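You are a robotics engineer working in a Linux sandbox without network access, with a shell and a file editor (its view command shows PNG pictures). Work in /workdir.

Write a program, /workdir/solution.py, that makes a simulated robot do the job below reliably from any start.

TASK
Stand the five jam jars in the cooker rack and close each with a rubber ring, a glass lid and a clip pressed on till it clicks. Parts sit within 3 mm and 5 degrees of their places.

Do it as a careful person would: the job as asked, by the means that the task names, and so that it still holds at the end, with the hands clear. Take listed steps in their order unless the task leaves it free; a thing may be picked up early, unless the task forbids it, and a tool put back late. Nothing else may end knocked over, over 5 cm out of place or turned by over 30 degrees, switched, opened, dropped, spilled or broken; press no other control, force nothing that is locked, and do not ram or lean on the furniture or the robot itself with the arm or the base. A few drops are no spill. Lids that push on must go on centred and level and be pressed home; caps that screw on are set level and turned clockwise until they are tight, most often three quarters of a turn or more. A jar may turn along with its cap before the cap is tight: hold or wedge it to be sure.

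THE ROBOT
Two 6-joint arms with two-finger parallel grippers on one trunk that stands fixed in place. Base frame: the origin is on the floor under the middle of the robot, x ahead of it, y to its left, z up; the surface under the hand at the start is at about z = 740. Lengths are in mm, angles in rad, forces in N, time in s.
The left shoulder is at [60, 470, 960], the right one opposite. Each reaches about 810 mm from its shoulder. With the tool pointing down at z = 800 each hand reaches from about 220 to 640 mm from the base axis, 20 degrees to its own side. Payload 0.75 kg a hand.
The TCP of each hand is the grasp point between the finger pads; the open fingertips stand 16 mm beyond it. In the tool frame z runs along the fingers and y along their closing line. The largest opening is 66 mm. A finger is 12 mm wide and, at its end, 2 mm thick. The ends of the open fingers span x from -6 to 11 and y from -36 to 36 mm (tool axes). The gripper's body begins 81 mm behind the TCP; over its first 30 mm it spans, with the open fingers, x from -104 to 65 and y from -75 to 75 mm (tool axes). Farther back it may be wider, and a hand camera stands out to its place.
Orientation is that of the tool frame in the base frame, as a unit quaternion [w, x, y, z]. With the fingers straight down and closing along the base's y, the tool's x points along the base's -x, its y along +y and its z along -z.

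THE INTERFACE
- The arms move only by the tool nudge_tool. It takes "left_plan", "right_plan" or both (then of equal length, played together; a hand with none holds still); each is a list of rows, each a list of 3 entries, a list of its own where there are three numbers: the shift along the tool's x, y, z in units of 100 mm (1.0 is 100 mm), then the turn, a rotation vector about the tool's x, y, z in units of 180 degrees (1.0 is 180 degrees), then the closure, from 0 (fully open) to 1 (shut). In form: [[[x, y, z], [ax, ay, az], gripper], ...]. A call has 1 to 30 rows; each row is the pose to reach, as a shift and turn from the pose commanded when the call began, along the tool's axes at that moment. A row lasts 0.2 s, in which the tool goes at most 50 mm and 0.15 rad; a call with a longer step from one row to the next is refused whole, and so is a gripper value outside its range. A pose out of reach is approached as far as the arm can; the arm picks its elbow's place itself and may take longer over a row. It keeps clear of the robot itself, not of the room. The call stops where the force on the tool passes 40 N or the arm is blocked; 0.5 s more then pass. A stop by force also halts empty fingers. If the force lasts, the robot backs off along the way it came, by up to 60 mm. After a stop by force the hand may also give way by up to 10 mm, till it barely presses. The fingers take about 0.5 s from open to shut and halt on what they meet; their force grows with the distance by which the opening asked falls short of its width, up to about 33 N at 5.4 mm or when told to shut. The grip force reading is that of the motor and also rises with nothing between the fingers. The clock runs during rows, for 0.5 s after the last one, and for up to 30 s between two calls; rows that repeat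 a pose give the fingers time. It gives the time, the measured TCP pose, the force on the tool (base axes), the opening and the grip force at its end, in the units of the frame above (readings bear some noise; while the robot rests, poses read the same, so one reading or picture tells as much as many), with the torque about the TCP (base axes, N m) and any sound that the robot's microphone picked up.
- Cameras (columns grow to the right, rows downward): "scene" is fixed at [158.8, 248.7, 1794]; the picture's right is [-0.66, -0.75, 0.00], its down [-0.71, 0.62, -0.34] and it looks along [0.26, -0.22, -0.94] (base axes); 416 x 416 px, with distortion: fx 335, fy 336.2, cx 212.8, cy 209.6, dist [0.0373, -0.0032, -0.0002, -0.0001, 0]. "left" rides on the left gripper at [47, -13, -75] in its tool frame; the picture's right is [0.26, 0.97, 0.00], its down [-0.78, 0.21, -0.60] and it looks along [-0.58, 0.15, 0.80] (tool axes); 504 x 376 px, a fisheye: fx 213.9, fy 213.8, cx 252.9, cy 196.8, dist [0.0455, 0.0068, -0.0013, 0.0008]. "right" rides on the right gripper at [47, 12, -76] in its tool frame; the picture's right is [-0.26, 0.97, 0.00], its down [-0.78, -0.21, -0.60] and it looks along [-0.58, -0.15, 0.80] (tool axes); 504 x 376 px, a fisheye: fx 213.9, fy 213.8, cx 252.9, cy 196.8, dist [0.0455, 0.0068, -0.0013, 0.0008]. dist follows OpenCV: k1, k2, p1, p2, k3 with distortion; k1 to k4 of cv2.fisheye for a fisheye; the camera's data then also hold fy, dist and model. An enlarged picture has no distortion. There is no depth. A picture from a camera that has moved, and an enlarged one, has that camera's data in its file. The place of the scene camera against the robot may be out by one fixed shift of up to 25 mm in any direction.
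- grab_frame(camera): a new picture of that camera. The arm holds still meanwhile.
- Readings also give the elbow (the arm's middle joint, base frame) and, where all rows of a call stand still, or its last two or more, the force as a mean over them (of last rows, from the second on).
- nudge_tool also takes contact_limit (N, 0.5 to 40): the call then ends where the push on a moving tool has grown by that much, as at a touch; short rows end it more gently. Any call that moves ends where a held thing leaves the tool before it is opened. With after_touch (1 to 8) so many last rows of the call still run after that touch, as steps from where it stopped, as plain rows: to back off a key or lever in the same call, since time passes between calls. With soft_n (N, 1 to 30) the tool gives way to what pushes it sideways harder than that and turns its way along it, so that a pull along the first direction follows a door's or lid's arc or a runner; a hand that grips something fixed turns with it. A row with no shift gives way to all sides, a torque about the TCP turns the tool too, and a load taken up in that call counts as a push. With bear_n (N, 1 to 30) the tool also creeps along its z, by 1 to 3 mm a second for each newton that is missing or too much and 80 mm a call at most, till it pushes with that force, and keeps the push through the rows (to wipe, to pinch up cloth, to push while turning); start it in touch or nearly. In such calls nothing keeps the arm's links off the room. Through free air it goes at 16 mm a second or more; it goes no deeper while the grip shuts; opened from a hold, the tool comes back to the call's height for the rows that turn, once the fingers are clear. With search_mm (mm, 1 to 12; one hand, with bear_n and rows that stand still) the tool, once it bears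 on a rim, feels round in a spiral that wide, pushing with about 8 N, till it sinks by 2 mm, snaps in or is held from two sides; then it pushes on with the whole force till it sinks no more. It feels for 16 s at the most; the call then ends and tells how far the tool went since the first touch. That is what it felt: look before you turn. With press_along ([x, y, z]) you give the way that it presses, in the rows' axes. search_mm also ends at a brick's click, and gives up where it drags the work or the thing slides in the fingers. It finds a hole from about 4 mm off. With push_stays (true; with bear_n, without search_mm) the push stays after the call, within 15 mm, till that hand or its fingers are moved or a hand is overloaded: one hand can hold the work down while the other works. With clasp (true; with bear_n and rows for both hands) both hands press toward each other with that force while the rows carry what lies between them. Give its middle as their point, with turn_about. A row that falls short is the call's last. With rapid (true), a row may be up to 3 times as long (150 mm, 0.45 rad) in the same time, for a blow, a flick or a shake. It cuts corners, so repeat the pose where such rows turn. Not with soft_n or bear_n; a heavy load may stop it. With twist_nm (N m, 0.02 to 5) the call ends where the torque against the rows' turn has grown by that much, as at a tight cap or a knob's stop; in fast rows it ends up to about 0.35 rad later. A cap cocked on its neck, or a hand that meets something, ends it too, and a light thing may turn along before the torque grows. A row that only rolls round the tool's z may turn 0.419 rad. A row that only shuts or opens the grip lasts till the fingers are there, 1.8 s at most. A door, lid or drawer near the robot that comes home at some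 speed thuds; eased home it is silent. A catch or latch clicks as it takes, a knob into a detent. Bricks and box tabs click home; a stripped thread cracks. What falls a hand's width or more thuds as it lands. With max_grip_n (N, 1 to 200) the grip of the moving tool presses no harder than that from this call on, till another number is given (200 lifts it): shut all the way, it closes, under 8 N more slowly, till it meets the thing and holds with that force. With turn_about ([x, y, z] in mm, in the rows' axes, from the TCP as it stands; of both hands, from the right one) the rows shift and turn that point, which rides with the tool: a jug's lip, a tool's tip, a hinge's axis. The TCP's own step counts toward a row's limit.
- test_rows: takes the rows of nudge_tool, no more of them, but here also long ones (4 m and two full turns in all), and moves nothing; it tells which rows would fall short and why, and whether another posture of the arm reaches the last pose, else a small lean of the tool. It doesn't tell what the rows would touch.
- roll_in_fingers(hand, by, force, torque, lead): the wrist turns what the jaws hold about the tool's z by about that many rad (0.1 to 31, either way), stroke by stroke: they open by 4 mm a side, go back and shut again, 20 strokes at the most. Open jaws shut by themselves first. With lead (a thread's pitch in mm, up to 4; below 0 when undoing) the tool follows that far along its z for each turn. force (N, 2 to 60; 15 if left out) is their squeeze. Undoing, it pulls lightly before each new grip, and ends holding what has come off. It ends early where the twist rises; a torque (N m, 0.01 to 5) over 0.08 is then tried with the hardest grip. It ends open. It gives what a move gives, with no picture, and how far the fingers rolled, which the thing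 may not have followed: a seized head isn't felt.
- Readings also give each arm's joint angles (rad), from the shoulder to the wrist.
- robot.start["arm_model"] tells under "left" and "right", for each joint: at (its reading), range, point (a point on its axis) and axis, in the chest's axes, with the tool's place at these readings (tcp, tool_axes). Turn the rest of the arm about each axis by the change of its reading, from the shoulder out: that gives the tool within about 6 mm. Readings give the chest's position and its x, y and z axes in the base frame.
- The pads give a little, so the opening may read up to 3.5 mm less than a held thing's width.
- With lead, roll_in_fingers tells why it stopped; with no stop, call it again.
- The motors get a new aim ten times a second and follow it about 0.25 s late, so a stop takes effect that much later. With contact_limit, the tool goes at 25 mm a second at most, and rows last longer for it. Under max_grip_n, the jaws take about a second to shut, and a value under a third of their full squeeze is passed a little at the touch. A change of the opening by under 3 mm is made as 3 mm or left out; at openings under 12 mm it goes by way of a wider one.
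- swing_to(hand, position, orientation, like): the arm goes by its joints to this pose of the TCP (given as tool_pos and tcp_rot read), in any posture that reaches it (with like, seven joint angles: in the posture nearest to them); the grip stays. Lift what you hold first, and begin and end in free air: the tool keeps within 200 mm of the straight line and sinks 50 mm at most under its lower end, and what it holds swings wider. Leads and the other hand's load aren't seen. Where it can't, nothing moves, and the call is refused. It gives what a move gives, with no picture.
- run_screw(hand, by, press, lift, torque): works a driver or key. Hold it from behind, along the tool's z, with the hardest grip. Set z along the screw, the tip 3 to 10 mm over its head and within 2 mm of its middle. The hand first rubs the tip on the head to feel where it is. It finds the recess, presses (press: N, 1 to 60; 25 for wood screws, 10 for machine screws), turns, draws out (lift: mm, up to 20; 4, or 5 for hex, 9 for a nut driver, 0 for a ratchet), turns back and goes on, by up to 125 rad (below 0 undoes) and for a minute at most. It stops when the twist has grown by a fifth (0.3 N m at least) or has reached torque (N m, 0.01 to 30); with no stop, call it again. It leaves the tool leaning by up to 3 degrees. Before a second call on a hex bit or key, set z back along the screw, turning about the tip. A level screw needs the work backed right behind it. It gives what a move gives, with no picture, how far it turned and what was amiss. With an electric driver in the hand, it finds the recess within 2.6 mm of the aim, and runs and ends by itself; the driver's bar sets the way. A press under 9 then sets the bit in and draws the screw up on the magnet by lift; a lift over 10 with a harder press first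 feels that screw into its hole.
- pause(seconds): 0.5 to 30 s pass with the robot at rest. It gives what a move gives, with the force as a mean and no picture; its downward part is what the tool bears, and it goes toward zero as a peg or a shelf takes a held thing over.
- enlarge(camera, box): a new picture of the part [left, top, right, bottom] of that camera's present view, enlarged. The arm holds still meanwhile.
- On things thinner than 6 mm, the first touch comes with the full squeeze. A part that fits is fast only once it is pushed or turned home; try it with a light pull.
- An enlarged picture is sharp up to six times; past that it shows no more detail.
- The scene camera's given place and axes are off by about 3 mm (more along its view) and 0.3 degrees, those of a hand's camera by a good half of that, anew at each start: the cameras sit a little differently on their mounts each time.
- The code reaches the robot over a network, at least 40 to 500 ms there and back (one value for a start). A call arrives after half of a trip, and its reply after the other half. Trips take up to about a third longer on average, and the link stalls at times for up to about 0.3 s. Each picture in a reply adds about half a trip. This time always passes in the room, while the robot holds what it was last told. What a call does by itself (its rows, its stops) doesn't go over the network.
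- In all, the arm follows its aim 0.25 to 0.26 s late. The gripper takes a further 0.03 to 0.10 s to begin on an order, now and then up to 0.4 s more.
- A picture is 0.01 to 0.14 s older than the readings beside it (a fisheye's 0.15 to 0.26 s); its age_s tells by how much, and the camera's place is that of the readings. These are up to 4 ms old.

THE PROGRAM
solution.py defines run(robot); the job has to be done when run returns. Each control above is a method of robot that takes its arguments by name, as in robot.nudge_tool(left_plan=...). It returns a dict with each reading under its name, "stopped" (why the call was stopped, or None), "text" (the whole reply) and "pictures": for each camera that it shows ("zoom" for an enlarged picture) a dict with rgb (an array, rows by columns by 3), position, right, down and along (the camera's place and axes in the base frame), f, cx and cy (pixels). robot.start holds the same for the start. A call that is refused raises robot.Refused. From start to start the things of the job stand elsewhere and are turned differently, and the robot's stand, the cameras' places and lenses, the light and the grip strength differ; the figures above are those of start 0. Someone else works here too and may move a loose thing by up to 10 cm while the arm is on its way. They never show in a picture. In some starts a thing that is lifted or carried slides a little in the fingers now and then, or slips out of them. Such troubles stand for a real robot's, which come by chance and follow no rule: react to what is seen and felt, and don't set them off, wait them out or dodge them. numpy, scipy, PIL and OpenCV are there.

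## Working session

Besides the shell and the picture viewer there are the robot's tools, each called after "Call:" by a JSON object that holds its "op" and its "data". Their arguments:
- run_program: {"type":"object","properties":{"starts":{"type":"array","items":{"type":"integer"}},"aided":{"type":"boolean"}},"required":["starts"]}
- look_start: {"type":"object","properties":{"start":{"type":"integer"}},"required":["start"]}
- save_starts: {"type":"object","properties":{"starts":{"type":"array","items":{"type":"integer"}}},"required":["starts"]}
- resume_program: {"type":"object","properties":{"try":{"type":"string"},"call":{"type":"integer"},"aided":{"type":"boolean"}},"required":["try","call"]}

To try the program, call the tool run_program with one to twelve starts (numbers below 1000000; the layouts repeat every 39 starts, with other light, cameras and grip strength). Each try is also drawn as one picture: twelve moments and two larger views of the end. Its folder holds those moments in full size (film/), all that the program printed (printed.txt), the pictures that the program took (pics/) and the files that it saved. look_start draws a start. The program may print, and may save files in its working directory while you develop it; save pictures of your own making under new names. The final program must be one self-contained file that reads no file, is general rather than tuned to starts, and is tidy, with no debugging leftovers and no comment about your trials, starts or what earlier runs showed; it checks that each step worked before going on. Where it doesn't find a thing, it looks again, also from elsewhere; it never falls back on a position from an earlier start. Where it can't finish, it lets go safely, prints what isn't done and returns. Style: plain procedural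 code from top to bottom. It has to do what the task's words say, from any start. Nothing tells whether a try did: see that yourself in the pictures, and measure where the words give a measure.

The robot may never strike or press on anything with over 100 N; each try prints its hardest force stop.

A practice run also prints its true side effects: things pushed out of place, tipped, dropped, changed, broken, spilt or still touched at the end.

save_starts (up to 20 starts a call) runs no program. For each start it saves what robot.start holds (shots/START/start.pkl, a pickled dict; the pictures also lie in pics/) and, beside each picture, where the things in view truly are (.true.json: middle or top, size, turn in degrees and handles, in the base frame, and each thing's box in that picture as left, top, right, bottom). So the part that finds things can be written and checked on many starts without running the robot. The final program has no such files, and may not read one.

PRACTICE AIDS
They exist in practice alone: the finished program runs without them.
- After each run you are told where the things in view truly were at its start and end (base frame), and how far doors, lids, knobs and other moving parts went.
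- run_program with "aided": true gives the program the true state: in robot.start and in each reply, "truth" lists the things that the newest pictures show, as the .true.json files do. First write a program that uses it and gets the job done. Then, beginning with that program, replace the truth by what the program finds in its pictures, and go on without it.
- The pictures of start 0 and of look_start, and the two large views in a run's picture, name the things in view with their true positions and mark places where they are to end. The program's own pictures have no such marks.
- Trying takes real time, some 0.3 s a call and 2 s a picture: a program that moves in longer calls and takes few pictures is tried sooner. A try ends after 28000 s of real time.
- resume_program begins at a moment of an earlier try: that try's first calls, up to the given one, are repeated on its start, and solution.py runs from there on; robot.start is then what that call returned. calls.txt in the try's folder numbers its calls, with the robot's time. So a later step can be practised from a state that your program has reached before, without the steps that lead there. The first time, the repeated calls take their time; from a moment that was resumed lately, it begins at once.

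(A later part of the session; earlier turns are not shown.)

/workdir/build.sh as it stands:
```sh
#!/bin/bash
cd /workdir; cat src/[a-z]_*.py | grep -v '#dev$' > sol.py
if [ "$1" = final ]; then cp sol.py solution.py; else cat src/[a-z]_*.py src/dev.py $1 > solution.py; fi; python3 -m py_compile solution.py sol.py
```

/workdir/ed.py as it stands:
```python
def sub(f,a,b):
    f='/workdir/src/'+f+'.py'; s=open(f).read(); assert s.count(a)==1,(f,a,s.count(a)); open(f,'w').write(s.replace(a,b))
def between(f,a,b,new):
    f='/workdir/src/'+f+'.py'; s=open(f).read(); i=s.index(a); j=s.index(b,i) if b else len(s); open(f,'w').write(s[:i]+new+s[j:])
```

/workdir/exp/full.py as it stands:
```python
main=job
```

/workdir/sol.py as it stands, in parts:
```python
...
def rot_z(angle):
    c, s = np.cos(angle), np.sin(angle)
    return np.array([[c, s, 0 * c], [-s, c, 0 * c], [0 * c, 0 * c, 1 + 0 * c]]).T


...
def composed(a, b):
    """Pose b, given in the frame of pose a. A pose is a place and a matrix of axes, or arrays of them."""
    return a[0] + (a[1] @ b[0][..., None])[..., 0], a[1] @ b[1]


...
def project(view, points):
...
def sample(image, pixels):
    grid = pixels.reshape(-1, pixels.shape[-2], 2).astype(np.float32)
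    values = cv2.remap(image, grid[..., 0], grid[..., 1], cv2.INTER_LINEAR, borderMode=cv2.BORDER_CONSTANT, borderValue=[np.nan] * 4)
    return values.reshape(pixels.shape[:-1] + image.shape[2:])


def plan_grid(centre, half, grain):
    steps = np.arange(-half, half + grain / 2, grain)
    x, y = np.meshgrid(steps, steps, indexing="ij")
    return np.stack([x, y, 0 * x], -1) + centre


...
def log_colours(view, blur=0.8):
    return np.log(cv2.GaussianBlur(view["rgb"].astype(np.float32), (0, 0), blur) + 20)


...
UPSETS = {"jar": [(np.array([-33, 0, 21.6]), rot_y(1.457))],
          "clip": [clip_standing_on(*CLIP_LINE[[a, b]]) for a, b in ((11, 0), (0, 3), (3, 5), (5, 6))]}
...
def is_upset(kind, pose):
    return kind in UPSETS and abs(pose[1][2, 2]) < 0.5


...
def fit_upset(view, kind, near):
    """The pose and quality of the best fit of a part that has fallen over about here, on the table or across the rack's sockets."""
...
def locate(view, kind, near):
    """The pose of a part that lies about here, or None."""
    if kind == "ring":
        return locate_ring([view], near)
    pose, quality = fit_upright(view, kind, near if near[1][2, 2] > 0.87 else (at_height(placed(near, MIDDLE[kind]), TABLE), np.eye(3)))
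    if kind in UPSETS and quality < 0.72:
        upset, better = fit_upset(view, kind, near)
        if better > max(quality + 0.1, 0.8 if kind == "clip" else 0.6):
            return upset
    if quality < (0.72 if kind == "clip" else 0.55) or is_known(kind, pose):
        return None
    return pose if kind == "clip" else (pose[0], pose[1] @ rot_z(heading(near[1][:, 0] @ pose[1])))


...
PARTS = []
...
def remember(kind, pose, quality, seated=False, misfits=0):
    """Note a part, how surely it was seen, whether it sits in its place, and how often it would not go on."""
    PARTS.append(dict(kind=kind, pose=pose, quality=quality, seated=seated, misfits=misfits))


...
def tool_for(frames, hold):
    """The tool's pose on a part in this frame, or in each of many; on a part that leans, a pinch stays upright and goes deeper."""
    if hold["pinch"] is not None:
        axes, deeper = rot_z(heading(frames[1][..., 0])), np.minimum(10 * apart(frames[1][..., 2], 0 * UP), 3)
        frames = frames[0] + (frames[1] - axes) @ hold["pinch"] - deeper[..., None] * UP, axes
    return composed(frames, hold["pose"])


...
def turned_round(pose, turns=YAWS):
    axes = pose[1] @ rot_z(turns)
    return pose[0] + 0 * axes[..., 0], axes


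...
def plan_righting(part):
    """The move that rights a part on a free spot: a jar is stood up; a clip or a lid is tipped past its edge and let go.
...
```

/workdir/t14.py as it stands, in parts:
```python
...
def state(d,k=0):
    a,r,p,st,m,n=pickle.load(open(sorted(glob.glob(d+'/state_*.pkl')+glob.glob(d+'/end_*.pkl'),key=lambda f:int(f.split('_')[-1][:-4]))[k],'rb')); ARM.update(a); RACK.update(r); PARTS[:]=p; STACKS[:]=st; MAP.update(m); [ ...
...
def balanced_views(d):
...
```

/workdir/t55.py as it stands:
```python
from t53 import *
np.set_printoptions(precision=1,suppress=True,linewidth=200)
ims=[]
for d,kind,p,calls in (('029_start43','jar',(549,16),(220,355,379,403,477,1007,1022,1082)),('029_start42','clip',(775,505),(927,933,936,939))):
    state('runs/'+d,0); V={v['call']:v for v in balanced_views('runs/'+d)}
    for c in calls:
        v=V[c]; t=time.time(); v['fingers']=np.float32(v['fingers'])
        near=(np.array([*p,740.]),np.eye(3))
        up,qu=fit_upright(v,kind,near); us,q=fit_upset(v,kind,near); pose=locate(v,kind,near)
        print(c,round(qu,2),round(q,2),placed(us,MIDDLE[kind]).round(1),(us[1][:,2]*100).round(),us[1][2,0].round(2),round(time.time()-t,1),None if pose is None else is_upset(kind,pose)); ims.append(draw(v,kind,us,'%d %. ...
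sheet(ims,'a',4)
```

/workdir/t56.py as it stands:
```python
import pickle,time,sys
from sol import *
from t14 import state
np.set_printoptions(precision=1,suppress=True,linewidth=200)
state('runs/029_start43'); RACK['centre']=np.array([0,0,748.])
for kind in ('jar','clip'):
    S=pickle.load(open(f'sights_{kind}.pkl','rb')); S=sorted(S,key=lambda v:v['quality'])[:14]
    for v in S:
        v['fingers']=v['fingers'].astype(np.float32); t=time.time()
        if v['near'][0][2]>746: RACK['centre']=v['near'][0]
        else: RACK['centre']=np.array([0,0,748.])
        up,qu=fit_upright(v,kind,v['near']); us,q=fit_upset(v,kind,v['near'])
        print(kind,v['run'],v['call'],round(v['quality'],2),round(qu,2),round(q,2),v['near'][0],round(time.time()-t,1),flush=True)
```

View /workdir/v/a.png

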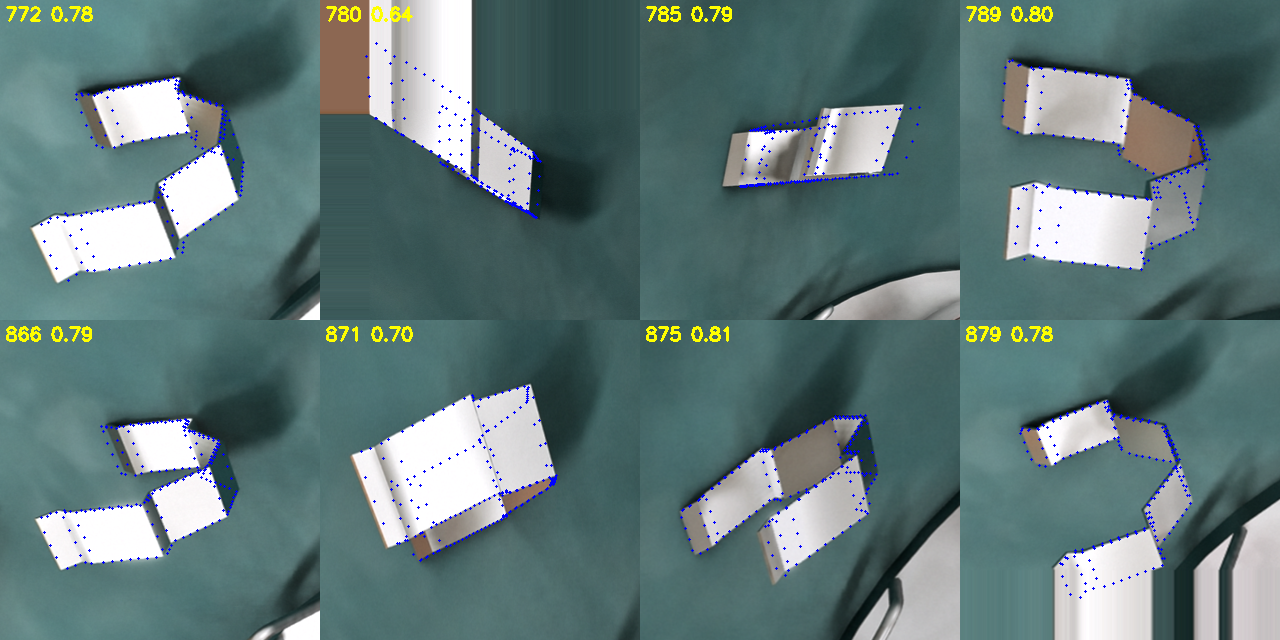

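```bash
cd /workdir && sed -i 's/RACK\[.centre.\]=np.array(\[0,0,748.\])$/RACK["centre"]=np.array([0,0,748.]); PARTS[:]=[]; STACKS[:]=[]/' t56.py && sed -i "s/state('runs\/'+d,0); V/state('runs\/'+d,0); PARTS[:]=[]; V/" t55.py && (OMP_NUM_THREADS=1 timeout 550 python3 t56.py > /tmp/o56 2>&1 & OMP_NUM_THREADS=1 timeout 550 python3 t55.py; wait; cat /tmp/o56)
```

```text
220 0.86 0.87 [545.   18.1 765.7] [-92. -38.  12.] -0.99 3.2 False
355 0.0 0.81 [551.   13.  765.4] [ 46. -88.  11.] -0.99 5.8 True
379 0.4 0.8 [550.   13.9 764.6] [ 46. -88.  11.] -0.99 5.9 True
403 0.4 0.8 [551.   13.3 765.1] [ 47. -88.  10.] -0.99 5.7 True
477 0.36 0.63 [549.9  13.5 765.3] [ 47. -88.  11.] -0.99 7.9 True
1007 0.43 0.77 [551.1  12.9 765.3] [ 47. -88.  12.] -0.99 7.1 True
1022 0.55 0.78 [550.3  13.4 765. ] [ 46. -88.  12.] -0.99 6.7 True
1082 0.53 0.76 [549.8  12.7 765.1] [ 47. -87.  13.] -0.99 6.6 True
927 0.0 0.0 [768. 505. 747.] [  0.   0. 100.] 0.0 0.6 None
933 0.0 0.0 [768. 505. 747.] [  0.   0. 100.] 0.0 0.6 None
936 0.18 0.0 [768. 505. 747.] [  0.   0. 100.] 0.0 0.4 None
939 0.0 0.0 [768. 505. 747.] [  0.   0. 100.] 0.0 0.5 None
jar 027_start15 193 0.63 0.63 0.58 [625.5 163.  740. ] 2.8
jar 027_start15 246 0.67 0.67 0.57 [464.9 458.2 740. ] 2.8
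jar 027_start16 229 0.7 0.7 0.59 [497.9 244.5 740. ] 2.8
jar 027_start12 258 0.71 0.71 0.56 [758.7 302.6 740. ] 2.9
jar 026_start5 193 0.71 0.71 0.53 [550.3 310.1 740. ] 3.0
jar 027_start16 256 0.72 0.72 0.56 [705. 303. 740.] 2.7
jar 027_start12 227 0.72 0.72 0.55 [558.9 343.2 740. ] 3.2
jar 027_start15 268 0.72 0.73 0.61 [429.   34.2 748. ] 3.2
jar 027_start12 199 0.73 0.73 0.65 [668.3 292.7 740. ] 3.0
jar 027_start4 285 0.73 0.73 0.63 [446.8  25.8 748. ] 3.0
jar 026_start7 192 0.73 0.73 0.6 [571.8  63.1 748. ] 3.1
jar 026_start2 247 0.74 0.74 0.63 [535.5 115.9 748. ] 3.1
jar 026_start7 197 0.74 0.74 0.56 [487.6 497.5 740. ] 3.0
jar 026_start4 273 0.74 0.74 0.63 [446.4  26.1 748. ] 3.2
clip 027_start17 738 0.0 0.0 0.0 [296.6 117.8 740. ] 0.3
clip 027_start17 1023 0.26 0.96 0.6 [204.1  48.7 740. ] 8.4
clip 027_start17 991 0.27 0.89 0.58 [204.   48.9 740. ] 7.1
clip 027_start17 1039 0.27 0.92 0.59 [204.  49. 740.] 7.9
clip 027_start17 983 0.29 0.94 0.61 [203.9  48.8 740. ] 7.5
clip 027_start17 975 0.3 0.93 0.6 [204.2  49.3 740. ] 6.9
clip 027_start17 1007 0.37 0.9 0.62 [203.9  48.9 740. ] 7.2
clip 027_start14 674 0.42 0.92 0.7 [245.7  99.3 740. ] 7.7
clip 027_start17 999 0.44 0.95 0.68 [203.9  48.8 740. ] 7.9
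clip 027_start14 682 0.45 0.91 0.71 [245.7  98.9 740. ] 7.4
clip 027_start11 749 0.46 0.96 0.53 [242.8 271.4 740. ] 6.9
clip 027_start17 1015 0.46 0.94 0.69 [204.   48.8 740. ] 8.1
clip 027_start14 698 0.47 0.93 0.69 [245.9  98.9 740. ] 8.2
clip 027_start14 690 0.51 0.93 0.69 [245.8  99.1 740. ] 7.4
```

View /workdir/v/a.png

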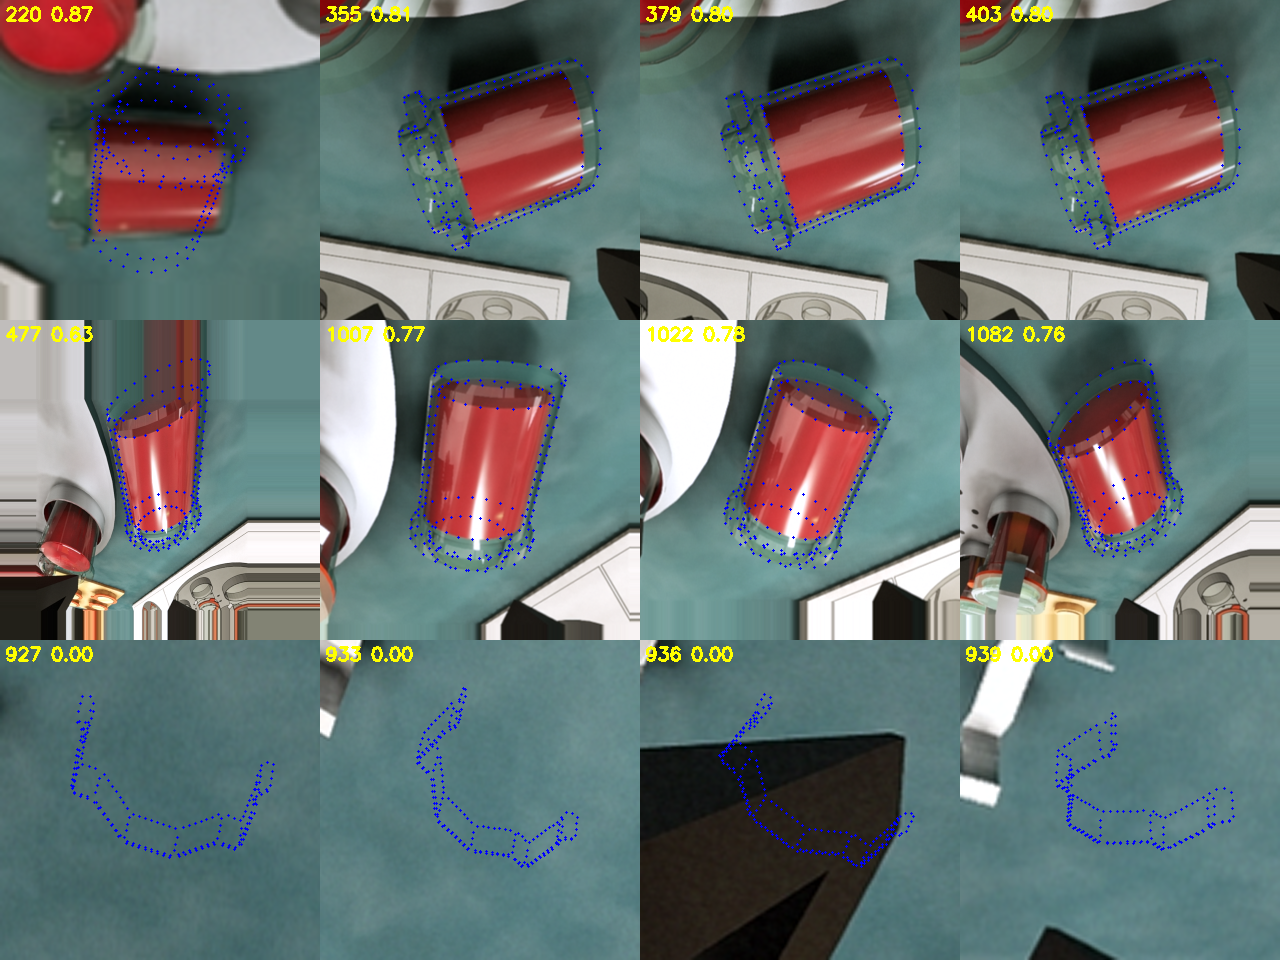

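```bash
cd /workdir && python3 - <<'E'
from ed import *
sub('c_parts','0.8 if kind == "clip" else 0.6):','0.66 if kind == "clip" else 0.6):')
E
./build.sh exp/full.py; cat > t62.py <<'E'
from t53 import *
np.set_printoptions(precision=1,suppress=True,linewidth=200)
def show(m,t):
    if m is None: return print('NONE',round(time.time()-t,1))
    g=tool_for(turned_round(m['part']['pose'],m['turn']),m['hold']); e=tool_for(turned_round(m['end'],m['turn']),m['hold'])
    print(round(m['cost'],1),m['hand'],'pick',g[0],g[1][:,2]*100,'end',e[0],e[1][:,2]*100,'upset after',is_upset(m['kind'],m['end']),round(time.time()-t,1),flush=True)
state('runs/037_start96',-1); print([(p['kind'],p['pose'][0]) for p in PARTS])
p=[p for p in PARTS if p['kind']=='jar'][0]
for k in range(2):
    t=time.time(); m=plan_righting(p); show(m,t)
    if m is None or not is_upset('jar',m['end']): break
    p['pose']=m['end']
state('runs/037_start91',-1); PARTS[:]=[]
for u in UPSETS['clip']:
  for yaw in (0,1,2,4):
    PARTS[:]=[]; remember('clip',composed((np.array([440,-175,740.]),rot_z(yaw)),u),2); t=time.time(); show(plan_righting(PARTS[0]),t)
state('runs/029_start42',0); PARTS[:]=[]; V={v['call']:v for v in balanced_views('runs/029_start42')}
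for c in (933,939):
    v=V[c]; v['fingers']=np.float32(v['fingers'])
    g=plan_grid(np.array([770,500,765.]),100,1); m=(sample(log_colours(v),project(v,g)).mean(2)>5.2); p=np.median(g[m],0)[:2]
    us,q=fit_upset(v,'clip',(np.array([*p,740.]),np.eye(3))); print(c,p,q,us[0],us[1][2])
E
OMP_NUM_THREADS=1 timeout 570 python3 t62.py
```

```text
[('lid', array([ 716.3, -253.5,  740. ])), ('ring', array([ 602.9, -354.3,  760. ])), ('clip', array([427.5, 392.5, 740. ])), ('jar', array([662. , 306.6, 762.4]))]
3.7 left pick [674.9 299.  772. ] [ 75.6 -42.3 -49.9] end [394.4 249.  771.2] [ 75.  -43.3 -50. ] upset after True 3.4
0.1 left pick [434.9 225.6 775.1] [-15.    8.7 -98.5] end [326.8  85.5 802.9] [ 47.9 -83.  -28.4] upset after False 3.1
0.1 right pick [ 441.2 -172.9  789.3] [  8.7  15.  -98.5] end [ 367.5 -367.7  783.7] [-73.2  -4.  -68. ] upset after False 3.7
0.1 right pick [ 442.2 -173.9  789.3] [ 15.4   8.  -98.5] end [ 359.1 -352.6  783. ] [-41.8 -54.1 -73. ] upset after False 3.8
0.1 right pick [ 441.4 -173.   789.3] [ 10.1  14.2 -98.5] end [ 352.9 -153.9  785.6] [ 54.3  64.  -54.4] upset after False 3.7
0.1 right pick [ 440.5 -172.6  789.3] [  3.3  17.1 -98.5] end [ 364.  -358.9  783. ] [-63.1 -26.4 -73. ] upset after False 3.7
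0.1 right pick [ 443.3 -181.6  809.3] [   0.    0. -100.] end [ 408.1 -291.8  799.7] [ 67.8  39.2 -62.2] upset after False 4.3
0.1 right pick [ 449.4 -178.5  810.6] [ 15.4   8.  -98.5] end [ 376.9 -346.8  796.2] [-41.8 -54.1 -73. ] upset after False 4.5
0.1 right pick [ 449.2 -169.4  810.6] [ 10.1  14.2 -98.5] end [ 383.9 -361.2  796.9] [-54.6 -48.9 -68. ] upset after False 4.2
0.1 right pick [ 435.9 -168.6  810.6] [ 16.4   5.7 -98.5] end [ 364.9 -334.8  796.2] [-41.8 -54.1 -73. ] upset after False 4.2
0.3 right pick [ 442.1 -154.4  796.6] [ 15.    8.7 -98.5] end [ 402.5 -263.7  790.9] [ 70.6  50.8 -49.4] upset after False 4.1
0.1 right pick [ 425.9 -163.4  796.6] [ 15.4   8.  -98.5] end [ 349.5 -334.9  787.5] [-41.8 -54.1 -73. ] upset after False 4.4
0.1 right pick [ 424.7 -179.9  795.3] [   0.    0. -100.] end [ 338.4 -333.5  786.8] [-39.2 -67.8 -62.2] upset after False 4.2
0.1 right pick [ 455.3 -183.8  795.3] [   0.    0. -100.] end [ 423.  -295.7  791. ] [ 67.8  39.2 -62.2] upset after False 4.7
0.1 right pick [ 443.3 -202.5  779.7] [   0.    0. -100.] end [ 438.6 -298.3  781.3] [ 67.8  39.2 -62.2] upset after False 4.5
0.1 right pick [ 417.5 -158.   781. ] [ 15.4   8.  -98.5] end [ 333.7 -336.4  777.8] [-41.8 -54.1 -73. ] upset after False 4.3
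0.1 right pick [ 414.7 -185.2  781. ] [ 10.1  14.2 -98.5] end [ 408.5 -262.9  780.5] [ 69.   47.7 -54.4] upset after False 4.2
0.1 right pick [ 463.  -190.4  779.7] [   0.    0. -100.] end [ 438.6 -298.3  781.3] [ 67.8  39.2 -62.2] upset after False 4.0
933 [747.5 431. ] 0.9422572178477691 [746.6 422.6 753.5] [-1. -0. -0.]
939 [747. 422.] 0.9028871391076115 [747.8 422.6 753.1] [-1. -0.  0.]
```

```bash
cd /workdir && ./build.sh exp/drop.py
```

```text
(no output)
```

Call:
{"op": "run_program", "data": {"starts": [130,125,197,135,157,120,121,122], "aided": true}}

```text
start 130: the program ran to its end; ended at 1772 s after 1287 calls; force stops 0; side effects: none; picture: runs/038_start130/film.png
truly, at the start (base frame, mm): cooker rack middle [482.0, -7.0, 761.0], turned -96.0 degrees; jam jar middle [705.0, 312.0, 773.0], turned 156.0 degrees; rubber ring middle [599.0, -239.0, 761.0], turned -67.0 degrees; glass lid middle [304.0, -138.0, 745.0], turned 165.0 degrees; jam jar middle [285.0, 318.0, 773.0], turned 20.0 degrees; rubber ring middle [603.0, -321.0, 761.0], turned -122.0 degrees; glass lid middle [412.0, -245.0, 745.0], turned -52.0 degrees; jam jar middle [612.0, 405.0, 773.0], turned -18.0 degrees; rubber ring middle [607.0, -410.0, 761.0], turned -82.0 degrees; glass lid middle [407.0, -384.0, 745.0], turned 54.0 degrees; jam jar middle [376.0, 311.0, 773.0], turned 19.0 degrees; rubber ring middle [523.0, -287.0, 761.0], turned -47.0 degrees; glass lid middle [308.0, 69.0, 745.0], turned 90.0 degrees; jam jar middle [529.0, 194.0, 773.0], turned -83.0 degrees; rubber ring middle [526.0, -369.0, 761.0], turned -102.0 degrees; glass lid middle [308.0, -268.0, 745.0], turned 86.0 degrees
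truly, at the end (base frame, mm): cooker rack middle [482.0, -7.0, 761.0], turned -96.0 degrees; jam jar middle [560.0, -15.0, 781.0], turned 128.0 degrees; rubber ring middle [557.0, -17.0, 809.0], turned -61.0 degrees; glass lid middle [501.0, -79.0, 816.0], turned 46.0 degrees; jam jar middle [427.0, 44.0, 781.0], turned 126.0 degrees; rubber ring middle [509.0, 63.0, 809.0], turned -51.0 degrees; glass lid middle [426.0, 44.0, 816.0], turned 67.0 degrees; jam jar middle [417.0, -48.0, 781.0], turned -49.0 degrees; rubber ring middle [414.0, -50.0, 809.0], turned 129.0 degrees; glass lid middle [561.0, -16.0, 816.0], turned -156.0 degrees; jam jar middle [500.0, -79.0, 781.0], turned 109.0 degrees; rubber ring middle [500.0, -83.0, 809.0], turned -16.0 degrees; glass lid middle [512.0, 65.0, 816.0], turned 131.0 degrees; jam jar middle [512.0, 64.0, 781.0], turned -104.0 degrees; rubber ring middle [422.0, 44.0, 809.0], turned -75.0 degrees; glass lid middle [417.0, -48.0, 816.0], turned -33.0 degrees

start 125: the program ran to its end; ended at 1939 s after 1132 calls; force stops 0; side effects: none; picture: runs/038_start125/film.png
truly, at the start (base frame, mm): cooker rack middle [543.0, -19.0, 761.0], turned -96.0 degrees; jam jar middle [770.0, 285.0, 773.0], turned -126.0 degrees; rubber ring middle [647.0, -231.0, 761.0], turned -71.0 degrees; glass lid middle [352.0, -22.0, 745.0], turned 11.0 degrees; jam jar middle [535.0, 171.0, 773.0], turned -47.0 degrees; rubber ring middle [647.0, -314.0, 761.0], turned -126.0 degrees; glass lid middle [473.0, -234.0, 745.0], turned 111.0 degrees; jam jar middle [670.0, 210.0, 773.0], turned -92.0 degrees; rubber ring middle [645.0, -402.0, 761.0], turned -86.0 degrees; glass lid middle [464.0, -358.0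, 745.0], turned -89.0 degrees; jam jar middle [637.0, 312.0, 773.0], turned 171.0 degrees; rubber ring middle [569.0, -275.0, 761.0], turned -51.0 degrees; glass lid middle [371.0, -283.0, 745.0], turned -41.0 degrees; jam jar middle [313.0, 66.0, 773.0], turned -53.0 degrees; rubber ring middle [567.0, -357.0, 761.0], turned -106.0 degrees; glass lid middle [373.0, -421.0, 745.0], turned -130.0 degrees
truly, at the end (base frame, mm): cooker rack middle [543.0, -19.0, 761.0], turned -96.0 degrees; jam jar middle [485.0, 30.0, 781.0], turned -126.0 degrees; rubber ring middle [476.0, -60.0, 809.0], turned -75.0 degrees; glass lid middle [575.0, 47.0, 816.0], turned -20.0 degrees; jam jar middle [575.0, 48.0, 781.0], turned -5.0 degrees; rubber ring middle [561.0, -96.0, 809.0], turned 3.0 degrees; glass lid middle [561.0, -91.0, 816.0], turned 73.0 degrees; jam jar middle [480.0, -59.0, 781.0], turned -111.0 degrees; rubber ring middle [615.0, -30.0, 809.0], turned -72.0 degrees; glass lid middle [484.0, 30.0, 816.0], turned 77.0 degrees; jam jar middle [619.0, -29.0, 781.0], turned -159.0 degrees; rubber ring middle [481.0, 29.0, 809.0], turned -70.0 degrees; glass lid middle [619.0, -29.0, 816.0], turned 78.0 degrees; jam jar middle [561.0, -92.0, 781.0], turned -96.0 degrees; rubber ring middle [573.0, 44.0, 809.0], turned -29.0 degrees; glass lid middle [480.0, -59.0, 816.0], turned 6.0 degrees

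start 197: the program ran to its end; ended at 1673 s after 1087 calls; force stops 0; side effects: none; picture: runs/038_start197/film.png
truly, at the start (base frame, mm): cooker rack middle [516.0, 38.0, 761.0], turned -94.0 degrees; jam jar middle [330.0, 211.0, 773.0], turned 106.0 degrees; rubber ring middle [571.0, -211.0, 761.0], turned -71.0 degrees; glass lid middle [305.0, 40.0, 745.0], turned 139.0 degrees; jam jar middle [462.0, 489.0, 773.0], turned -172.0 degrees; rubber ring middle [571.0, -293.0, 761.0], turned -126.0 degrees; glass lid middle [388.0, -186.0, 745.0], turned 83.0 degrees; jam jar middle [560.0, 451.0, 773.0], turned 30.0 degrees; rubber ring middle [569.0, -382.0, 761.0], turned -86.0 degrees; glass lid middle [310.0, -388.0, 745.0], turned 131.0 degrees; jam jar middle [420.0, 290.0, 773.0], turned 50.0 degrees; rubber ring middle [493.0, -254.0, 761.0], turned -51.0 degrees; glass lid middle [301.0, -131.0, 745.0], turned 46.0 degrees; jam jar middle [571.0, 280.0, 773.0], turned -44.0 degrees; rubber ring middle [491.0, -337.0, 761.0], turned -106.0 degrees; glass lid middle [322.0, -292.0, 745.0], turned 149.0 degrees
truly, at the end (base frame, mm): cooker rack middle [516.0, 38.0, 761.0], turned -94.0 degrees; jam jar middle [460.0, 88.0, 781.0], turned -178.0 degrees; rubber ring middle [546.0, 110.0, 809.0], turned 164.0 degrees; glass lid middle [546.0, 107.0, 816.0], turned 172.0 degrees; jam jar middle [545.0, 107.0, 781.0], turned 95.0 degrees; rubber ring middle [592.0, 31.0, 809.0], turned -43.0 degrees; glass lid middle [461.0, 88.0, 816.0], turned -140.0 degrees; jam jar middle [454.0, -4.0, 781.0], turned -2.0 degrees; rubber ring middle [459.0, 85.0, 809.0], turned -28.0 degrees; glass lid middle [454.0, -4.0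, 816.0], turned -91.0 degrees; jam jar middle [536.0, -34.0, 781.0], turned -42.0 degrees; rubber ring middle [535.0, -38.0, 809.0], turned -14.0 degrees; glass lid middle [595.0, 34.0, 816.0], turned 76.0 degrees; jam jar middle [594.0, 34.0, 781.0], turned -119.0 degrees; rubber ring middle [451.0, -6.0, 809.0], turned -62.0 degrees; glass lid middle [536.0, -33.0, 816.0], turned -91.0 degrees

start 135: the program ran to its end; ended at 1627 s after 1076 calls; force stops 0; side effects: none; picture: runs/038_start135/film.png
truly, at the start (base frame, mm): cooker rack middle [495.0, 8.0, 761.0], turned -85.0 degrees; jam jar middle [661.0, 467.0, 773.0], turned -18.0 degrees; rubber ring middle [589.0, -180.0, 761.0], turned -70.0 degrees; glass lid middle [299.0, -141.0, 745.0], turned -45.0 degrees; jam jar middle [610.0, 215.0, 773.0], turned -80.0 degrees; rubber ring middle [590.0, -263.0, 761.0], turned -125.0 degrees; glass lid middle [417.0, -209.0, 745.0], turned -156.0 degrees; jam jar middle [353.0, 243.0, 773.0], turned 123.0 degrees; rubber ring middle [589.0, -351.0, 761.0], turned -85.0 degrees; glass lid middle [712.0, -254.0, 745.0], turned 11.0 degrees; jam jar middle [314.0, 122.0, 773.0], turned -65.0 degrees; rubber ring middle [511.0, -225.0, 761.0], turned -50.0 degrees; glass lid middle [378.0, -356.0, 745.0], turned 29.0 degrees; jam jar middle [484.0, 244.0, 773.0], turned 79.0 degrees; rubber ring middle [510.0, -307.0, 761.0], turned -105.0 degrees; glass lid middle [312.0, -233.0, 745.0], turned -28.0 degrees
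truly, at the end (base frame, mm): cooker rack middle [495.0, 8.0, 761.0], turned -85.0 degrees; jam jar middle [570.0, 13.0, 781.0], turned -94.0 degrees; rubber ring middle [566.0, 11.0, 809.0], turned -64.0 degrees; glass lid middle [514.0, 80.0, 816.0], turned 33.0 degrees; jam jar middle [440.0, -41.0, 781.0], turned -111.0 degrees; rubber ring middle [437.0, -41.0, 809.0], turned -83.0 degrees; glass lid middle [432.0, 46.0, 816.0], turned 129.0 degrees; jam jar middle [514.0, 81.0, 781.0], turned 49.0 degrees; rubber ring middle [527.0, -66.0, 809.0], turned -17.0 degrees; glass lid middle [441.0, -41.0, 816.0], turned 10.0 degrees; jam jar middle [527.0, -63.0, 781.0], turned -100.0 degrees; rubber ring middle [428.0, 44.0, 809.0], turned -63.0 degrees; glass lid middle [570.0, 13.0, 816.0], turned -46.0 degrees; jam jar middle [432.0, 46.0, 781.0], turned -137.0 degrees; rubber ring middle [511.0, 77.0, 809.0], turned -32.0 degrees; glass lid middle [528.0, -62.0, 816.0], turned -132.0 degrees

start 157: the program ran to its end; ended at 1794 s after 958 calls; force stops 0; side effects: none; picture: runs/038_start157/film.png
truly, at the start (base frame, mm): cooker rack middle [514.0, -61.0, 761.0], turned 180.0 degrees; jam jar middle [466.0, 303.0, 773.0], turned 131.0 degrees; rubber ring middle [587.0, -242.0, 761.0], turned -66.0 degrees; glass lid middle [377.0, -224.0, 745.0], turned -100.0 degrees; jam jar middle [553.0, 202.0, 773.0], turned -1.0 degrees; rubber ring middle [593.0, -324.0, 761.0], turned -121.0 degrees; glass lid middle [428.0, -300.0, 745.0], turned -90.0 degrees; jam jar middle [538.0, 426.0, 773.0], turned 166.0 degrees; rubber ring middle [599.0, -412.0, 761.0], turned -81.0 degrees; glass lid middle [400.0, -420.0, 745.0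], turned -74.0 degrees; jam jar middle [324.0, 123.0, 773.0], turned 61.0 degrees; rubber ring middle [512.0, -291.0, 761.0], turned -46.0 degrees; glass lid middle [271.0, -198.0, 745.0], turned 56.0 degrees; jam jar middle [368.0, 249.0, 773.0], turned 90.0 degrees; rubber ring middle [517.0, -374.0, 761.0], turned -101.0 degrees; glass lid middle [311.0, -433.0, 745.0], turned -8.0 degrees
truly, at the end (base frame, mm): cooker rack middle [514.0, -61.0, 761.0], turned 180.0 degrees; jam jar middle [561.0, 0.0, 781.0], turned -4.0 degrees; rubber ring middle [441.0, -86.0, 809.0], turned -72.0 degrees; glass lid middle [562.0, 0.0, 816.0], turned 156.0 degrees; jam jar middle [515.0, -135.0, 781.0], turned -27.0 degrees; rubber ring middle [559.0, -2.0, 809.0], turned -59.0 degrees; glass lid middle [471.0, 1.0, 816.0], turned 0.0 degrees; jam jar middle [444.0, -85.0, 781.0], turned 28.0 degrees; rubber ring middle [585.0, -86.0, 809.0], turned -44.0 degrees; glass lid middle [516.0, -134.0, 816.0], turned -178.0 degrees; jam jar middle [588.0, -84.0, 781.0], turned 31.0 degrees; rubber ring middle [470.0, -3.0, 809.0], turned -26.0 degrees; glass lid middle [589.0, -83.0, 816.0], turned -66.0 degrees; jam jar middle [471.0, 0.0, 781.0], turned -12.0 degrees; rubber ring middle [515.0, -138.0, 809.0], turned -4.0 degrees; glass lid middle [444.0, -85.0, 816.0], turned -113.0 degrees

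start 120: the program ran to its end; ended at 1456 s after 888 calls; force stops 0; side effects: none; picture: runs/038_start120/film.png
truly, at the start (base frame, mm): cooker rack middle [556.0, 98.0, 761.0], turned -106.0 degrees; jam jar middle [786.0, 409.0, 773.0], turned -129.0 degrees; rubber ring middle [643.0, -162.0, 761.0], turned -70.0 degrees; glass lid middle [463.0, -112.0, 745.0], turned -94.0 degrees; jam jar middle [626.0, 313.0, 773.0], turned -119.0 degrees; rubber ring middle [644.0, -244.0, 761.0], turned -125.0 degrees; glass lid middle [445.0, -210.0, 745.0], turned -86.0 degrees; jam jar middle [518.0, 352.0, 773.0], turned -72.0 degrees; rubber ring middle [644.0, -333.0, 761.0], turned -85.0 degrees; glass lid middle [381.0, -349.0, 745.0], turned -156.0 degrees; jam jar middle [655.0, 420.0, 773.0], turned 164.0 degrees; rubber ring middle [565.0, -207.0, 761.0], turned -50.0 degrees; glass lid middle [361.0, 1.0, 745.0], turned -152.0 degrees; jam jar middle [325.0, 260.0, 773.0], turned 141.0 degrees; rubber ring middle [565.0, -289.0, 761.0], turned -105.0 degrees; glass lid middle [364.0, -161.0, 745.0], turned 100.0 degrees
truly, at the end (base frame, mm): cooker rack middle [557.0, 98.0, 761.0], turned -106.0 degrees; jam jar middle [797.0, 357.0, 766.0], turned -81.0 degrees; rubber ring middle [626.0, 79.0, 809.0], turned -107.0 degrees; glass lid middle [463.0, -112.0, 745.0], turned -94.0 degrees; jam jar middle [561.0, 20.0, 781.0], turned -165.0 degrees; rubber ring middle [659.0, -270.0, 761.0], turned -136.0 degrees; glass lid middle [488.0, 74.0, 816.0], turned -160.0 degrees; jam jar middle [631.0, 78.0, 781.0], turned 167.0 degrees; rubber ring middle [558.0, 18.0, 809.0], turned -60.0 degrees; glass lid middle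 [561.0, 20.0, 816.0], turned -36.0 degrees; jam jar middle [601.0, 160.0, 781.0], turned 118.0 degrees; rubber ring middle [485.0, 71.0, 809.0], turned -43.0 degrees; glass lid middle [601.0, 160.0, 816.0], turned -136.0 degrees; jam jar middle [487.0, 73.0, 781.0], turned 60.0 degrees; rubber ring middle [598.0, 163.0, 809.0], turned -135.0 degrees; glass lid middle [630.0, 77.0, 816.0], turned 115.0 degrees
Not done: the place near x 489, y 167 lacks its jar, ring, lid, clip.

start 121: the program ran to its end; ended at 1742 s after 1116 calls; force stops 0; side effects: none; picture: runs/038_start121/film.png
truly, at the start (base frame, mm): cooker rack middle [421.0, -34.0, 761.0], turned -91.0 degrees; jam jar middle [532.0, 322.0, 773.0], turned -83.0 degrees; rubber ring middle [546.0, -236.0, 761.0], turned -78.0 degrees; glass lid middle [337.0, -214.0, 745.0], turned -17.0 degrees; jam jar middle [377.0, 153.0, 773.0], turned 150.0 degrees; rubber ring middle [535.0, -318.0, 761.0], turned -133.0 degrees; glass lid middle [340.0, -374.0, 745.0], turned 145.0 degrees; jam jar middle [707.0, 208.0, 773.0], turned -93.0 degrees; rubber ring middle [522.0, -406.0, 761.0], turned -93.0 degrees; glass lid middle [244.0, -325.0, 745.0], turned 100.0 degrees; jam jar middle [446.0, 311.0, 773.0], turned 64.0 degrees; rubber ring middle [463.0, -269.0, 761.0], turned -58.0 degrees; glass lid middle [231.0, -50.0, 745.0], turned -28.0 degrees; jam jar middle [648.0, 327.0, 773.0], turned -87.0 degrees; rubber ring middle [450.0, -350.0, 761.0], turned -113.0 degrees; glass lid middle [254.0, -176.0, 745.0], turned -9.0 degrees
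truly, at the end (base frame, mm): cooker rack middle [421.0, -34.0, 761.0], turned -91.0 degrees; jam jar middle [359.0, -75.0, 781.0], turned -95.0 degrees; rubber ring middle [496.0, -40.0, 809.0], turned -29.0 degrees; glass lid middle [498.0, -37.0, 816.0], turned 71.0 degrees; jam jar middle [498.0, -37.0, 781.0], turned -3.0 degrees; rubber ring middle [444.0, 37.0, 809.0], turned -39.0 degrees; glass lid middle [446.0, 41.0, 816.0], turned -64.0 degrees; jam jar middle [362.0, 13.0, 781.0], turned 136.0 degrees; rubber ring middle [363.0, -77.0, 809.0], turned -119.0 degrees; glass lid middle [359.0, -75.0, 816.0], turned -94.0 degrees; jam jar middle [446.0, 40.0, 781.0], turned -27.0 degrees; rubber ring middle [443.0, -109.0, 809.0], turned 25.0 degrees; glass lid middle [362.0, 12.0, 816.0], turned 95.0 degrees; jam jar middle [442.0, -106.0, 781.0], turned 175.0 degrees; rubber ring middle [358.0, 12.0, 809.0], turned -95.0 degrees; glass lid middle [442.0, -105.0, 816.0], turned -159.0 degrees

start 122: the program ran to its end; ended at 2704 s after 1349 calls; force stops 0; side effects: none; picture: runs/038_start122/film.png
truly, at the start (base frame, mm): cooker rack middle [492.0, -68.0, 761.0], turned -94.0 degrees; jam jar middle [526.0, 172.0, 773.0], turned 116.0 degrees; rubber ring middle [594.0, -294.0, 761.0], turned -70.0 degrees; glass lid middle [428.0, -264.0, 745.0], turned -90.0 degrees; jam jar middle [698.0, 369.0, 773.0], turned -19.0 degrees; rubber ring middle [594.0, -377.0, 761.0], turned -125.0 degrees; glass lid middle [306.0, -128.0, 745.0], turned 84.0 degrees; jam jar middle [689.0, 156.0, 773.0], turned 17.0 degrees; rubber ring middle [593.0, -465.0, 761.0], turned -85.0 degrees; glass lid middle [412.0, -454.0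, 745.0], turned 58.0 degrees; jam jar middle [386.0, 336.0, 773.0], turned 22.0 degrees; rubber ring middle [515.0, -338.0, 761.0], turned -50.0 degrees; glass lid middle [323.0, -273.0, 745.0], turned -101.0 degrees; jam jar middle [560.0, 296.0, 773.0], turned 77.0 degrees; rubber ring middle [514.0, -421.0, 761.0], turned -105.0 degrees; glass lid middle [407.0, -363.0, 745.0], turned -74.0 degrees
truly, at the end (base frame, mm): cooker rack middle [492.0, -68.0, 761.0], turned -94.0 degrees; jam jar middle [509.0, -139.0, 781.0], turned 55.0 degrees; rubber ring middle [521.0, -2.0, 809.0], turned -31.0 degrees; glass lid middle [436.0, -18.0, 816.0], turned 45.0 degrees; jam jar middle [523.0, 1.0, 781.0], turned -28.0 degrees; rubber ring middle [565.0, -73.0, 809.0], turned -87.0 degrees; glass lid middle [524.0, 1.0, 816.0], turned 114.0 degrees; jam jar middle [436.0, -19.0, 781.0], turned 31.0 degrees; rubber ring middle [433.0, -19.0, 809.0], turned -91.0 degrees; glass lid middle [509.0, -139.0, 816.0], turned -167.0 degrees; jam jar middle [430.0, -107.0, 781.0], turned 114.0 degrees; rubber ring middle [509.0, -144.0, 809.0], turned -17.0 degrees; glass lid middle [430.0, -107.0, 816.0], turned 6.0 degrees; jam jar middle [570.0, -73.0, 781.0], turned 17.0 degrees; rubber ring middle [426.0, -108.0, 809.0], turned 90.0 degrees; glass lid middle [569.0, -73.0, 816.0], turned 62.0 degrees
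```

```bash
cd /workdir; for d in runs/038_start*; do echo "== $d"; grep -E "INJECT|FAILED|NOT GRIP|STOP|NO MOVE|WIDE|down False|REFUSED|Error|DONE|BOARD|GONE|real" $d/out.txt | cut -c1-90 | tr '\n' '|' | sed 's/  */ /g' | cut -c1-1300; echo; done
```

```text
== runs/038_start120
[253] INJECT swing [704.7 330.1 929.2]|[255] PUT FAILED 0.0|[263] NO MOVE jar [array([748.9, 348. , 761.4])]|[270] NO MOVE jar [array([748.2, 348.2, 762.1])]|[409] INJECT rise [ 588.7 -325.6 802.4]|[411] PUT FAILED 0.0|[472] NOT GRIPPED [2.6 2.8 4.8] F [ 5.8 3.6 -2.4]|[490] BOARD MOVED|[648] INJECT rise [ 358.4 -331.2 792.1]|[650] PUT FAILED 0.0|[871] NO MOVE jar [array([748.7, 348.1, 761.6])]|[879] NO MOVE jar [array([748.9, 347.7, 761.5])]|[888] real 1537.09 cpu 165.59|[888] DONE [4, 4, 0, 4, 4]|

== runs/038_start121
[151] SWING REFUSED [ 0.8 0.2 1.9 -0.5 1.3 2.3]|[236] INJECT swing [532.4 229.8 907.2]|[238] PUT FAILED 0.0|[455] INJECT swing [ 360.1 -142.4 895.4]|[457] PUT FAILED 0.0|[485] NOT GRIPPED [-0.5 0.2 1. ] F [0.4 0.6 1.2]|[512] NOT GRIPPED [1.1 1.1 0. ] F [-1.2 -1.1 1.7]|[606] INJECT swing [ 394.4 -178.1 894.9]|[608] PUT FAILED 0.0|[683] down False miss [1.5 1.5 6.6] F [-0.5 -0.7 7.7] 54.3|[694] down False miss [0.9 0.4 6.5] F [-1.8 -4.4 7.6] 54.3|[705] down False miss [0.6 1.5 6.7] F [-1.4 -1.2 7.9] 54.3|[706] PUT FAILED 54.3|[876] INJECT down [465.7 343.3 894.6]|[878] PUT FAILED 0.0|[1115] real 1808.32 cpu 139.79|[1115] DONE [4, 4, 4, 4, 4]|

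== runs/038_start122
[257] INJECT swing [658.9 285.5 945.7]|[259] PUT FAILED 0.0|[315] SWING REFUSED [ 0.6 0.4 2. -0.4 -0.4 0.3]|[478] INJECT swing [ 495.3 -209.4 900. ]|[480] PUT FAILED 0.0|[612] INJECT rise [ 299. -108.6 786.9]|[614] PUT FAILED 0.0|[894] INJECT swing [389.1 0.1 928.6]|[896] PUT FAILED 0.0|[1348] real 2655.99 cpu 360.88|[1348] DONE [4, 4, 4, 4, 4]|

== runs/038_start125
[232] INJECT rise [554.5 174.9 833. ]|[234] PUT FAILED 0.0|[352] INJECT swing [ 629.8 -237.3 892.6]|[354] PUT FAILED 0.0|[368] BOARD MOVED|[598] NO MOVE ring [array([ 658.1, -234.4, 760. ])]|[749] INJECT swing [ 497.3 -211.6 893.6]|[751] PUT FAILED 0.0|[820] INJECT down [393.1 36.7 893.1]|[822] PUT FAILED 0.0|[1132] real 2014.78 cpu 187.45|[1132] DONE [4, 4, 4, 4, 4]|

== runs/038_start130
[233] INJECT rise [528.4 191.9 831.9]|[235] PUT FAILED 0.0|[429] INJECT swing [ 554. -271.4 893.9]|[431] PUT FAILED 0.0|[445] BOARD MOVED|[522] NOT GRIPPED [2.9 1.6 7.4] F [-5. -2.2 8.6]|[541] NOT GRIPPED [1.2 0.8 6.1] F [-5.4 -2.1 9.3]|[558] NOT GRIPPED [2.7 1.4 7.5] F [-5.9 -2.8 8.9]|[575] NOT GRIPPED [2.1 0.9 5.4] F [-0.8 -0.3 7.7]|[596] STOP stopped (right hand): the held thing left the tool; the commanded pose is now t|[596] PUT FAILED 0.0|[651] STOP stopped in row 5 (right hand): the held thing left the tool; the commanded pose|[651] PUT FAILED 0.0|[678] INJECT rise [313.5 58.2 794.9]|[680] PUT FAILED 0.0|[756] STOP stopped in row 7 (right hand): the held thing left the tool; the commanded pose|[756] PUT FAILED 0.0|[865] INJECT swing [497.4 305.6 906.5]|[867] PUT FAILED 0.0|[1057] NOT GRIPPED [1. 0.6 4.5] F [-5. -4.6 12.3]|[1086] STOP stopped (right hand): the held thing left the tool; the commanded pose is now |[1086] PUT FAILED 0.0|[1287] real 1890.08 cpu 187.13|[1287] DONE [4, 4, 4, 4, 4]|

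== runs/038_start135
[239] INJECT swing [486.8 184.4 895.1]|[241] PUT FAILED 0.0|[348] INJECT swing [ 550.1 -141.5 883. ]|[350] PUT FAILED 0.0|[649] INJECT down [432. -54.3 890.1]|[651] PUT FAILED 0.0|[773] INJECT swing [359.9 184.6 895.2]|[775] PUT FAILED 0.0|[808] SWING REFUSED [ 0.8 0.1 2.5 -0.2 -0.4 1.1]|[809] SWING REFUSED [ 0.8 0.1 2.5 -0.2 -0.4 1.1]|[867] SWING REFUSED [ 0.7 -0. 2.5 0.4 -0.3 -0.8]|[1073] real 1817.19 cpu 248.7|[1073] DONE [4, 4, 4, 4, 4]|

== runs/038_start157
[237] INJECT swing [451.8 121.5 870.6]|[239] PUT FAILED 0.0|[357] down False miss [1.9 0.9 5.3] F [-0.9 0.5 4.2] 12.5|[413] INJECT swing [ 502.8 -225.4 898.9]|[415] PUT FAILED 0.0|[661] INJECT down [432.1 -86. 888.9]|[663] PUT FAILED 0.0|[834] INJECT swing [ 365.8 -300.3 900.2]|[836] PUT FAILED 0.0|[958] real 1831.89 cpu 112.33|[958] DONE [4, 4, 4, 4, 4]|

== runs/038_start197
[154] INJECT swing [434.2 267.1 897.6]|[156] PUT FAILED 0.0|[179] SWING REFUSED [ 1.1 0.7 1.6 0.1 -0.4 -0. ]|[433] INJECT swing [ 472.2 -283.5 899.2]|[435] PUT FAILED 0.0|[505] NO MOVE ring [array([ 509.6, -287.6, 747.5])]|[520] NO MOVE ring [array([ 513.6, -291.1, 748.8])]|[549] INJECT swing [337.4 47.3 892.3]|[551] PUT FAILED 0.0|[797] INJECT down [ 319. -244.9 898.5]|[799] PUT FAILED 0.0|[1032] SWING REFUSED [ 0.6 0.5 1.5 0.5 1.7 -2.4]|[1085] real 1785.74 cpu 173.31|[1085] DONE [4, 4, 4, 4, 4]|
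```

```bash
cd /workdir && sed -n 1,60p runs/038_start120/out.txt | cut -c1-150 | grep -v "held\|under" | head -48
```

```text
[39] calibrated left 10
[66] calibrated right 8
[132] missing [0, 0, 0, 0] {'centre': array([535.9, 107.3, 748. ]), 'yaw': np.float64(-1.8500490071139892)}
[132] kept state
[132] kept state
[132] MOVE jar left 43 66 1.2 [498.5 361.1 740. ] -> [609.   86.3 748. ] seat
[138]   sight jar 0.88 [0.  0.  0.1] deg [0. 0. 0.]
[144] grip jar 55.0 miss [ 1.  -0.5  1.9] F [-2.1  0.8  3. ] 12.43
[157] down True miss [ 0.7 -0.3  1.6] F [-1.7  1.1 -0.1] 55.0
[160]   sight jar 0.9 [-0.2  0.3 -0.1] deg [0. 0. 0.]
[160] MOVE jar left 32 66 0.87 [606.5 321.5 740. ] -> [538.6  31.3 748. ] seat
[165]   sight jar 0.81 [ 0.   1.2 -0.1] deg [0. 0. 0.]
[172] grip jar 54.8 miss [ 0.5 -0.3  0.3] F [0.3 0.1 3.5] 12.67
[185] down True miss [-0.4 -0.7  2. ] F [-0.5  2.   0.7] 54.8
[188]   sight jar 0.81 [ 0.4 -1.1 -0. ] deg [0. 0. 0.]
[188] MOVE jar left 20 66 0.16 [636.5 428.5 740. ] -> [578.4 170.3 748. ] seat
[193]   sight jar 0.78 [-0.2  0.2 -0.6] deg [0. 0. 0.]
[199] grip jar 55.0 miss [ 0.2 -0.2 -0.5] F [-2.1  0.1  3.3] 12.83
[210] down True miss [-0.3 -0.3  1.4] F [-2.5  1.2  2.7] 55.0
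[213]   sight jar 0.87 [-0.2 -0.5 -0.1] deg [  0.   0. -45.]
[213] MOVE jar left 20 66 0.23 [304.9 270.8 740. ] -> [464.5  81.3 748. ] seat
[218]   sight jar 0.82 [ 0.8 -0.7  0.2] deg [0. 0. 0.]
[224] grip jar 54.8 miss [-0.1  0.5 -0.6] F [ 0.7 -0.8  5.7] 12.9
[235] down True miss [0.6 0.3 1.5] F [ 0.6 -0.1  3. ] 54.8
[238]   sight jar 0.82 [0.3 0.1 0.1] deg [  0.   0. -75.]
[238] MOVE jar left 53 66 3.35 [766.8 416.7 740. ] -> [489.1 167.1 748. ] seat
[243]   sight jar 0.78 [ 0.7 -0.  -0.4] deg [0. 0. 0.]
[249] grip jar 54.8 miss [ 0.1 -0.9 -0.3] F [-6.3 -0.5  2.5] 12.86
[253] INJECT swing [704.7 330.1 929.2]
[254] TEXT heard: thud
[255] PUT FAILED 0.0
[260]   upset jar 0.77 [-30.5 -14.7  21.4] deg [-22.8  81.1  25.6]
[263] rack seen [-0.1 -0.2  0. ] 0.27
[263] NO MOVE jar [array([748.9, 348. , 761.4])]
[267]   upset jar 0.74 [-30.7 -15.8  22.1] deg [-22.8  81.1  25.5]
[270] rack seen [0. 0. 0.] -0.21
[270] NO MOVE jar [array([748.2, 348.2, 762.1])]
[274]   upset jar 0.74 [-31.5 -16.1  21.6] deg [-22.9  81.1  25.7]
[277] rack seen [-0.1 -0.2  0. ] 0.27
[277] MOVE ring right 32 32 4.24 [ 545.9 -279.7  760. ] -> [466.   80.8 808. ] seat
[283]   sight ring 1.02 [0.8 0.4 0.9] deg [0. 0. 0.]
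[283]    cover 0.85 tilt 0.0
[290] grip ring 12.3 miss [0.9 1.1 0.9] F [-2.  -1.   1.6] 13.13
[301] down True miss [0.1 0.5 2.5] F [1.  1.7 1.7] 12.3
[305]   sight ring 1.02 [-0.5  0.6 -0.3] deg [0. 0. 0.]
[305]    cover 0.95 tilt 0.0
[305] MOVE ring left 20 32 0.38 [465.8  81.9 807.7] -> [578.8 169.4 808. ] seat
[312]   sight ring 1.02 [ 0.3 -0.3  0.7] deg [0. 0. 0.]
```

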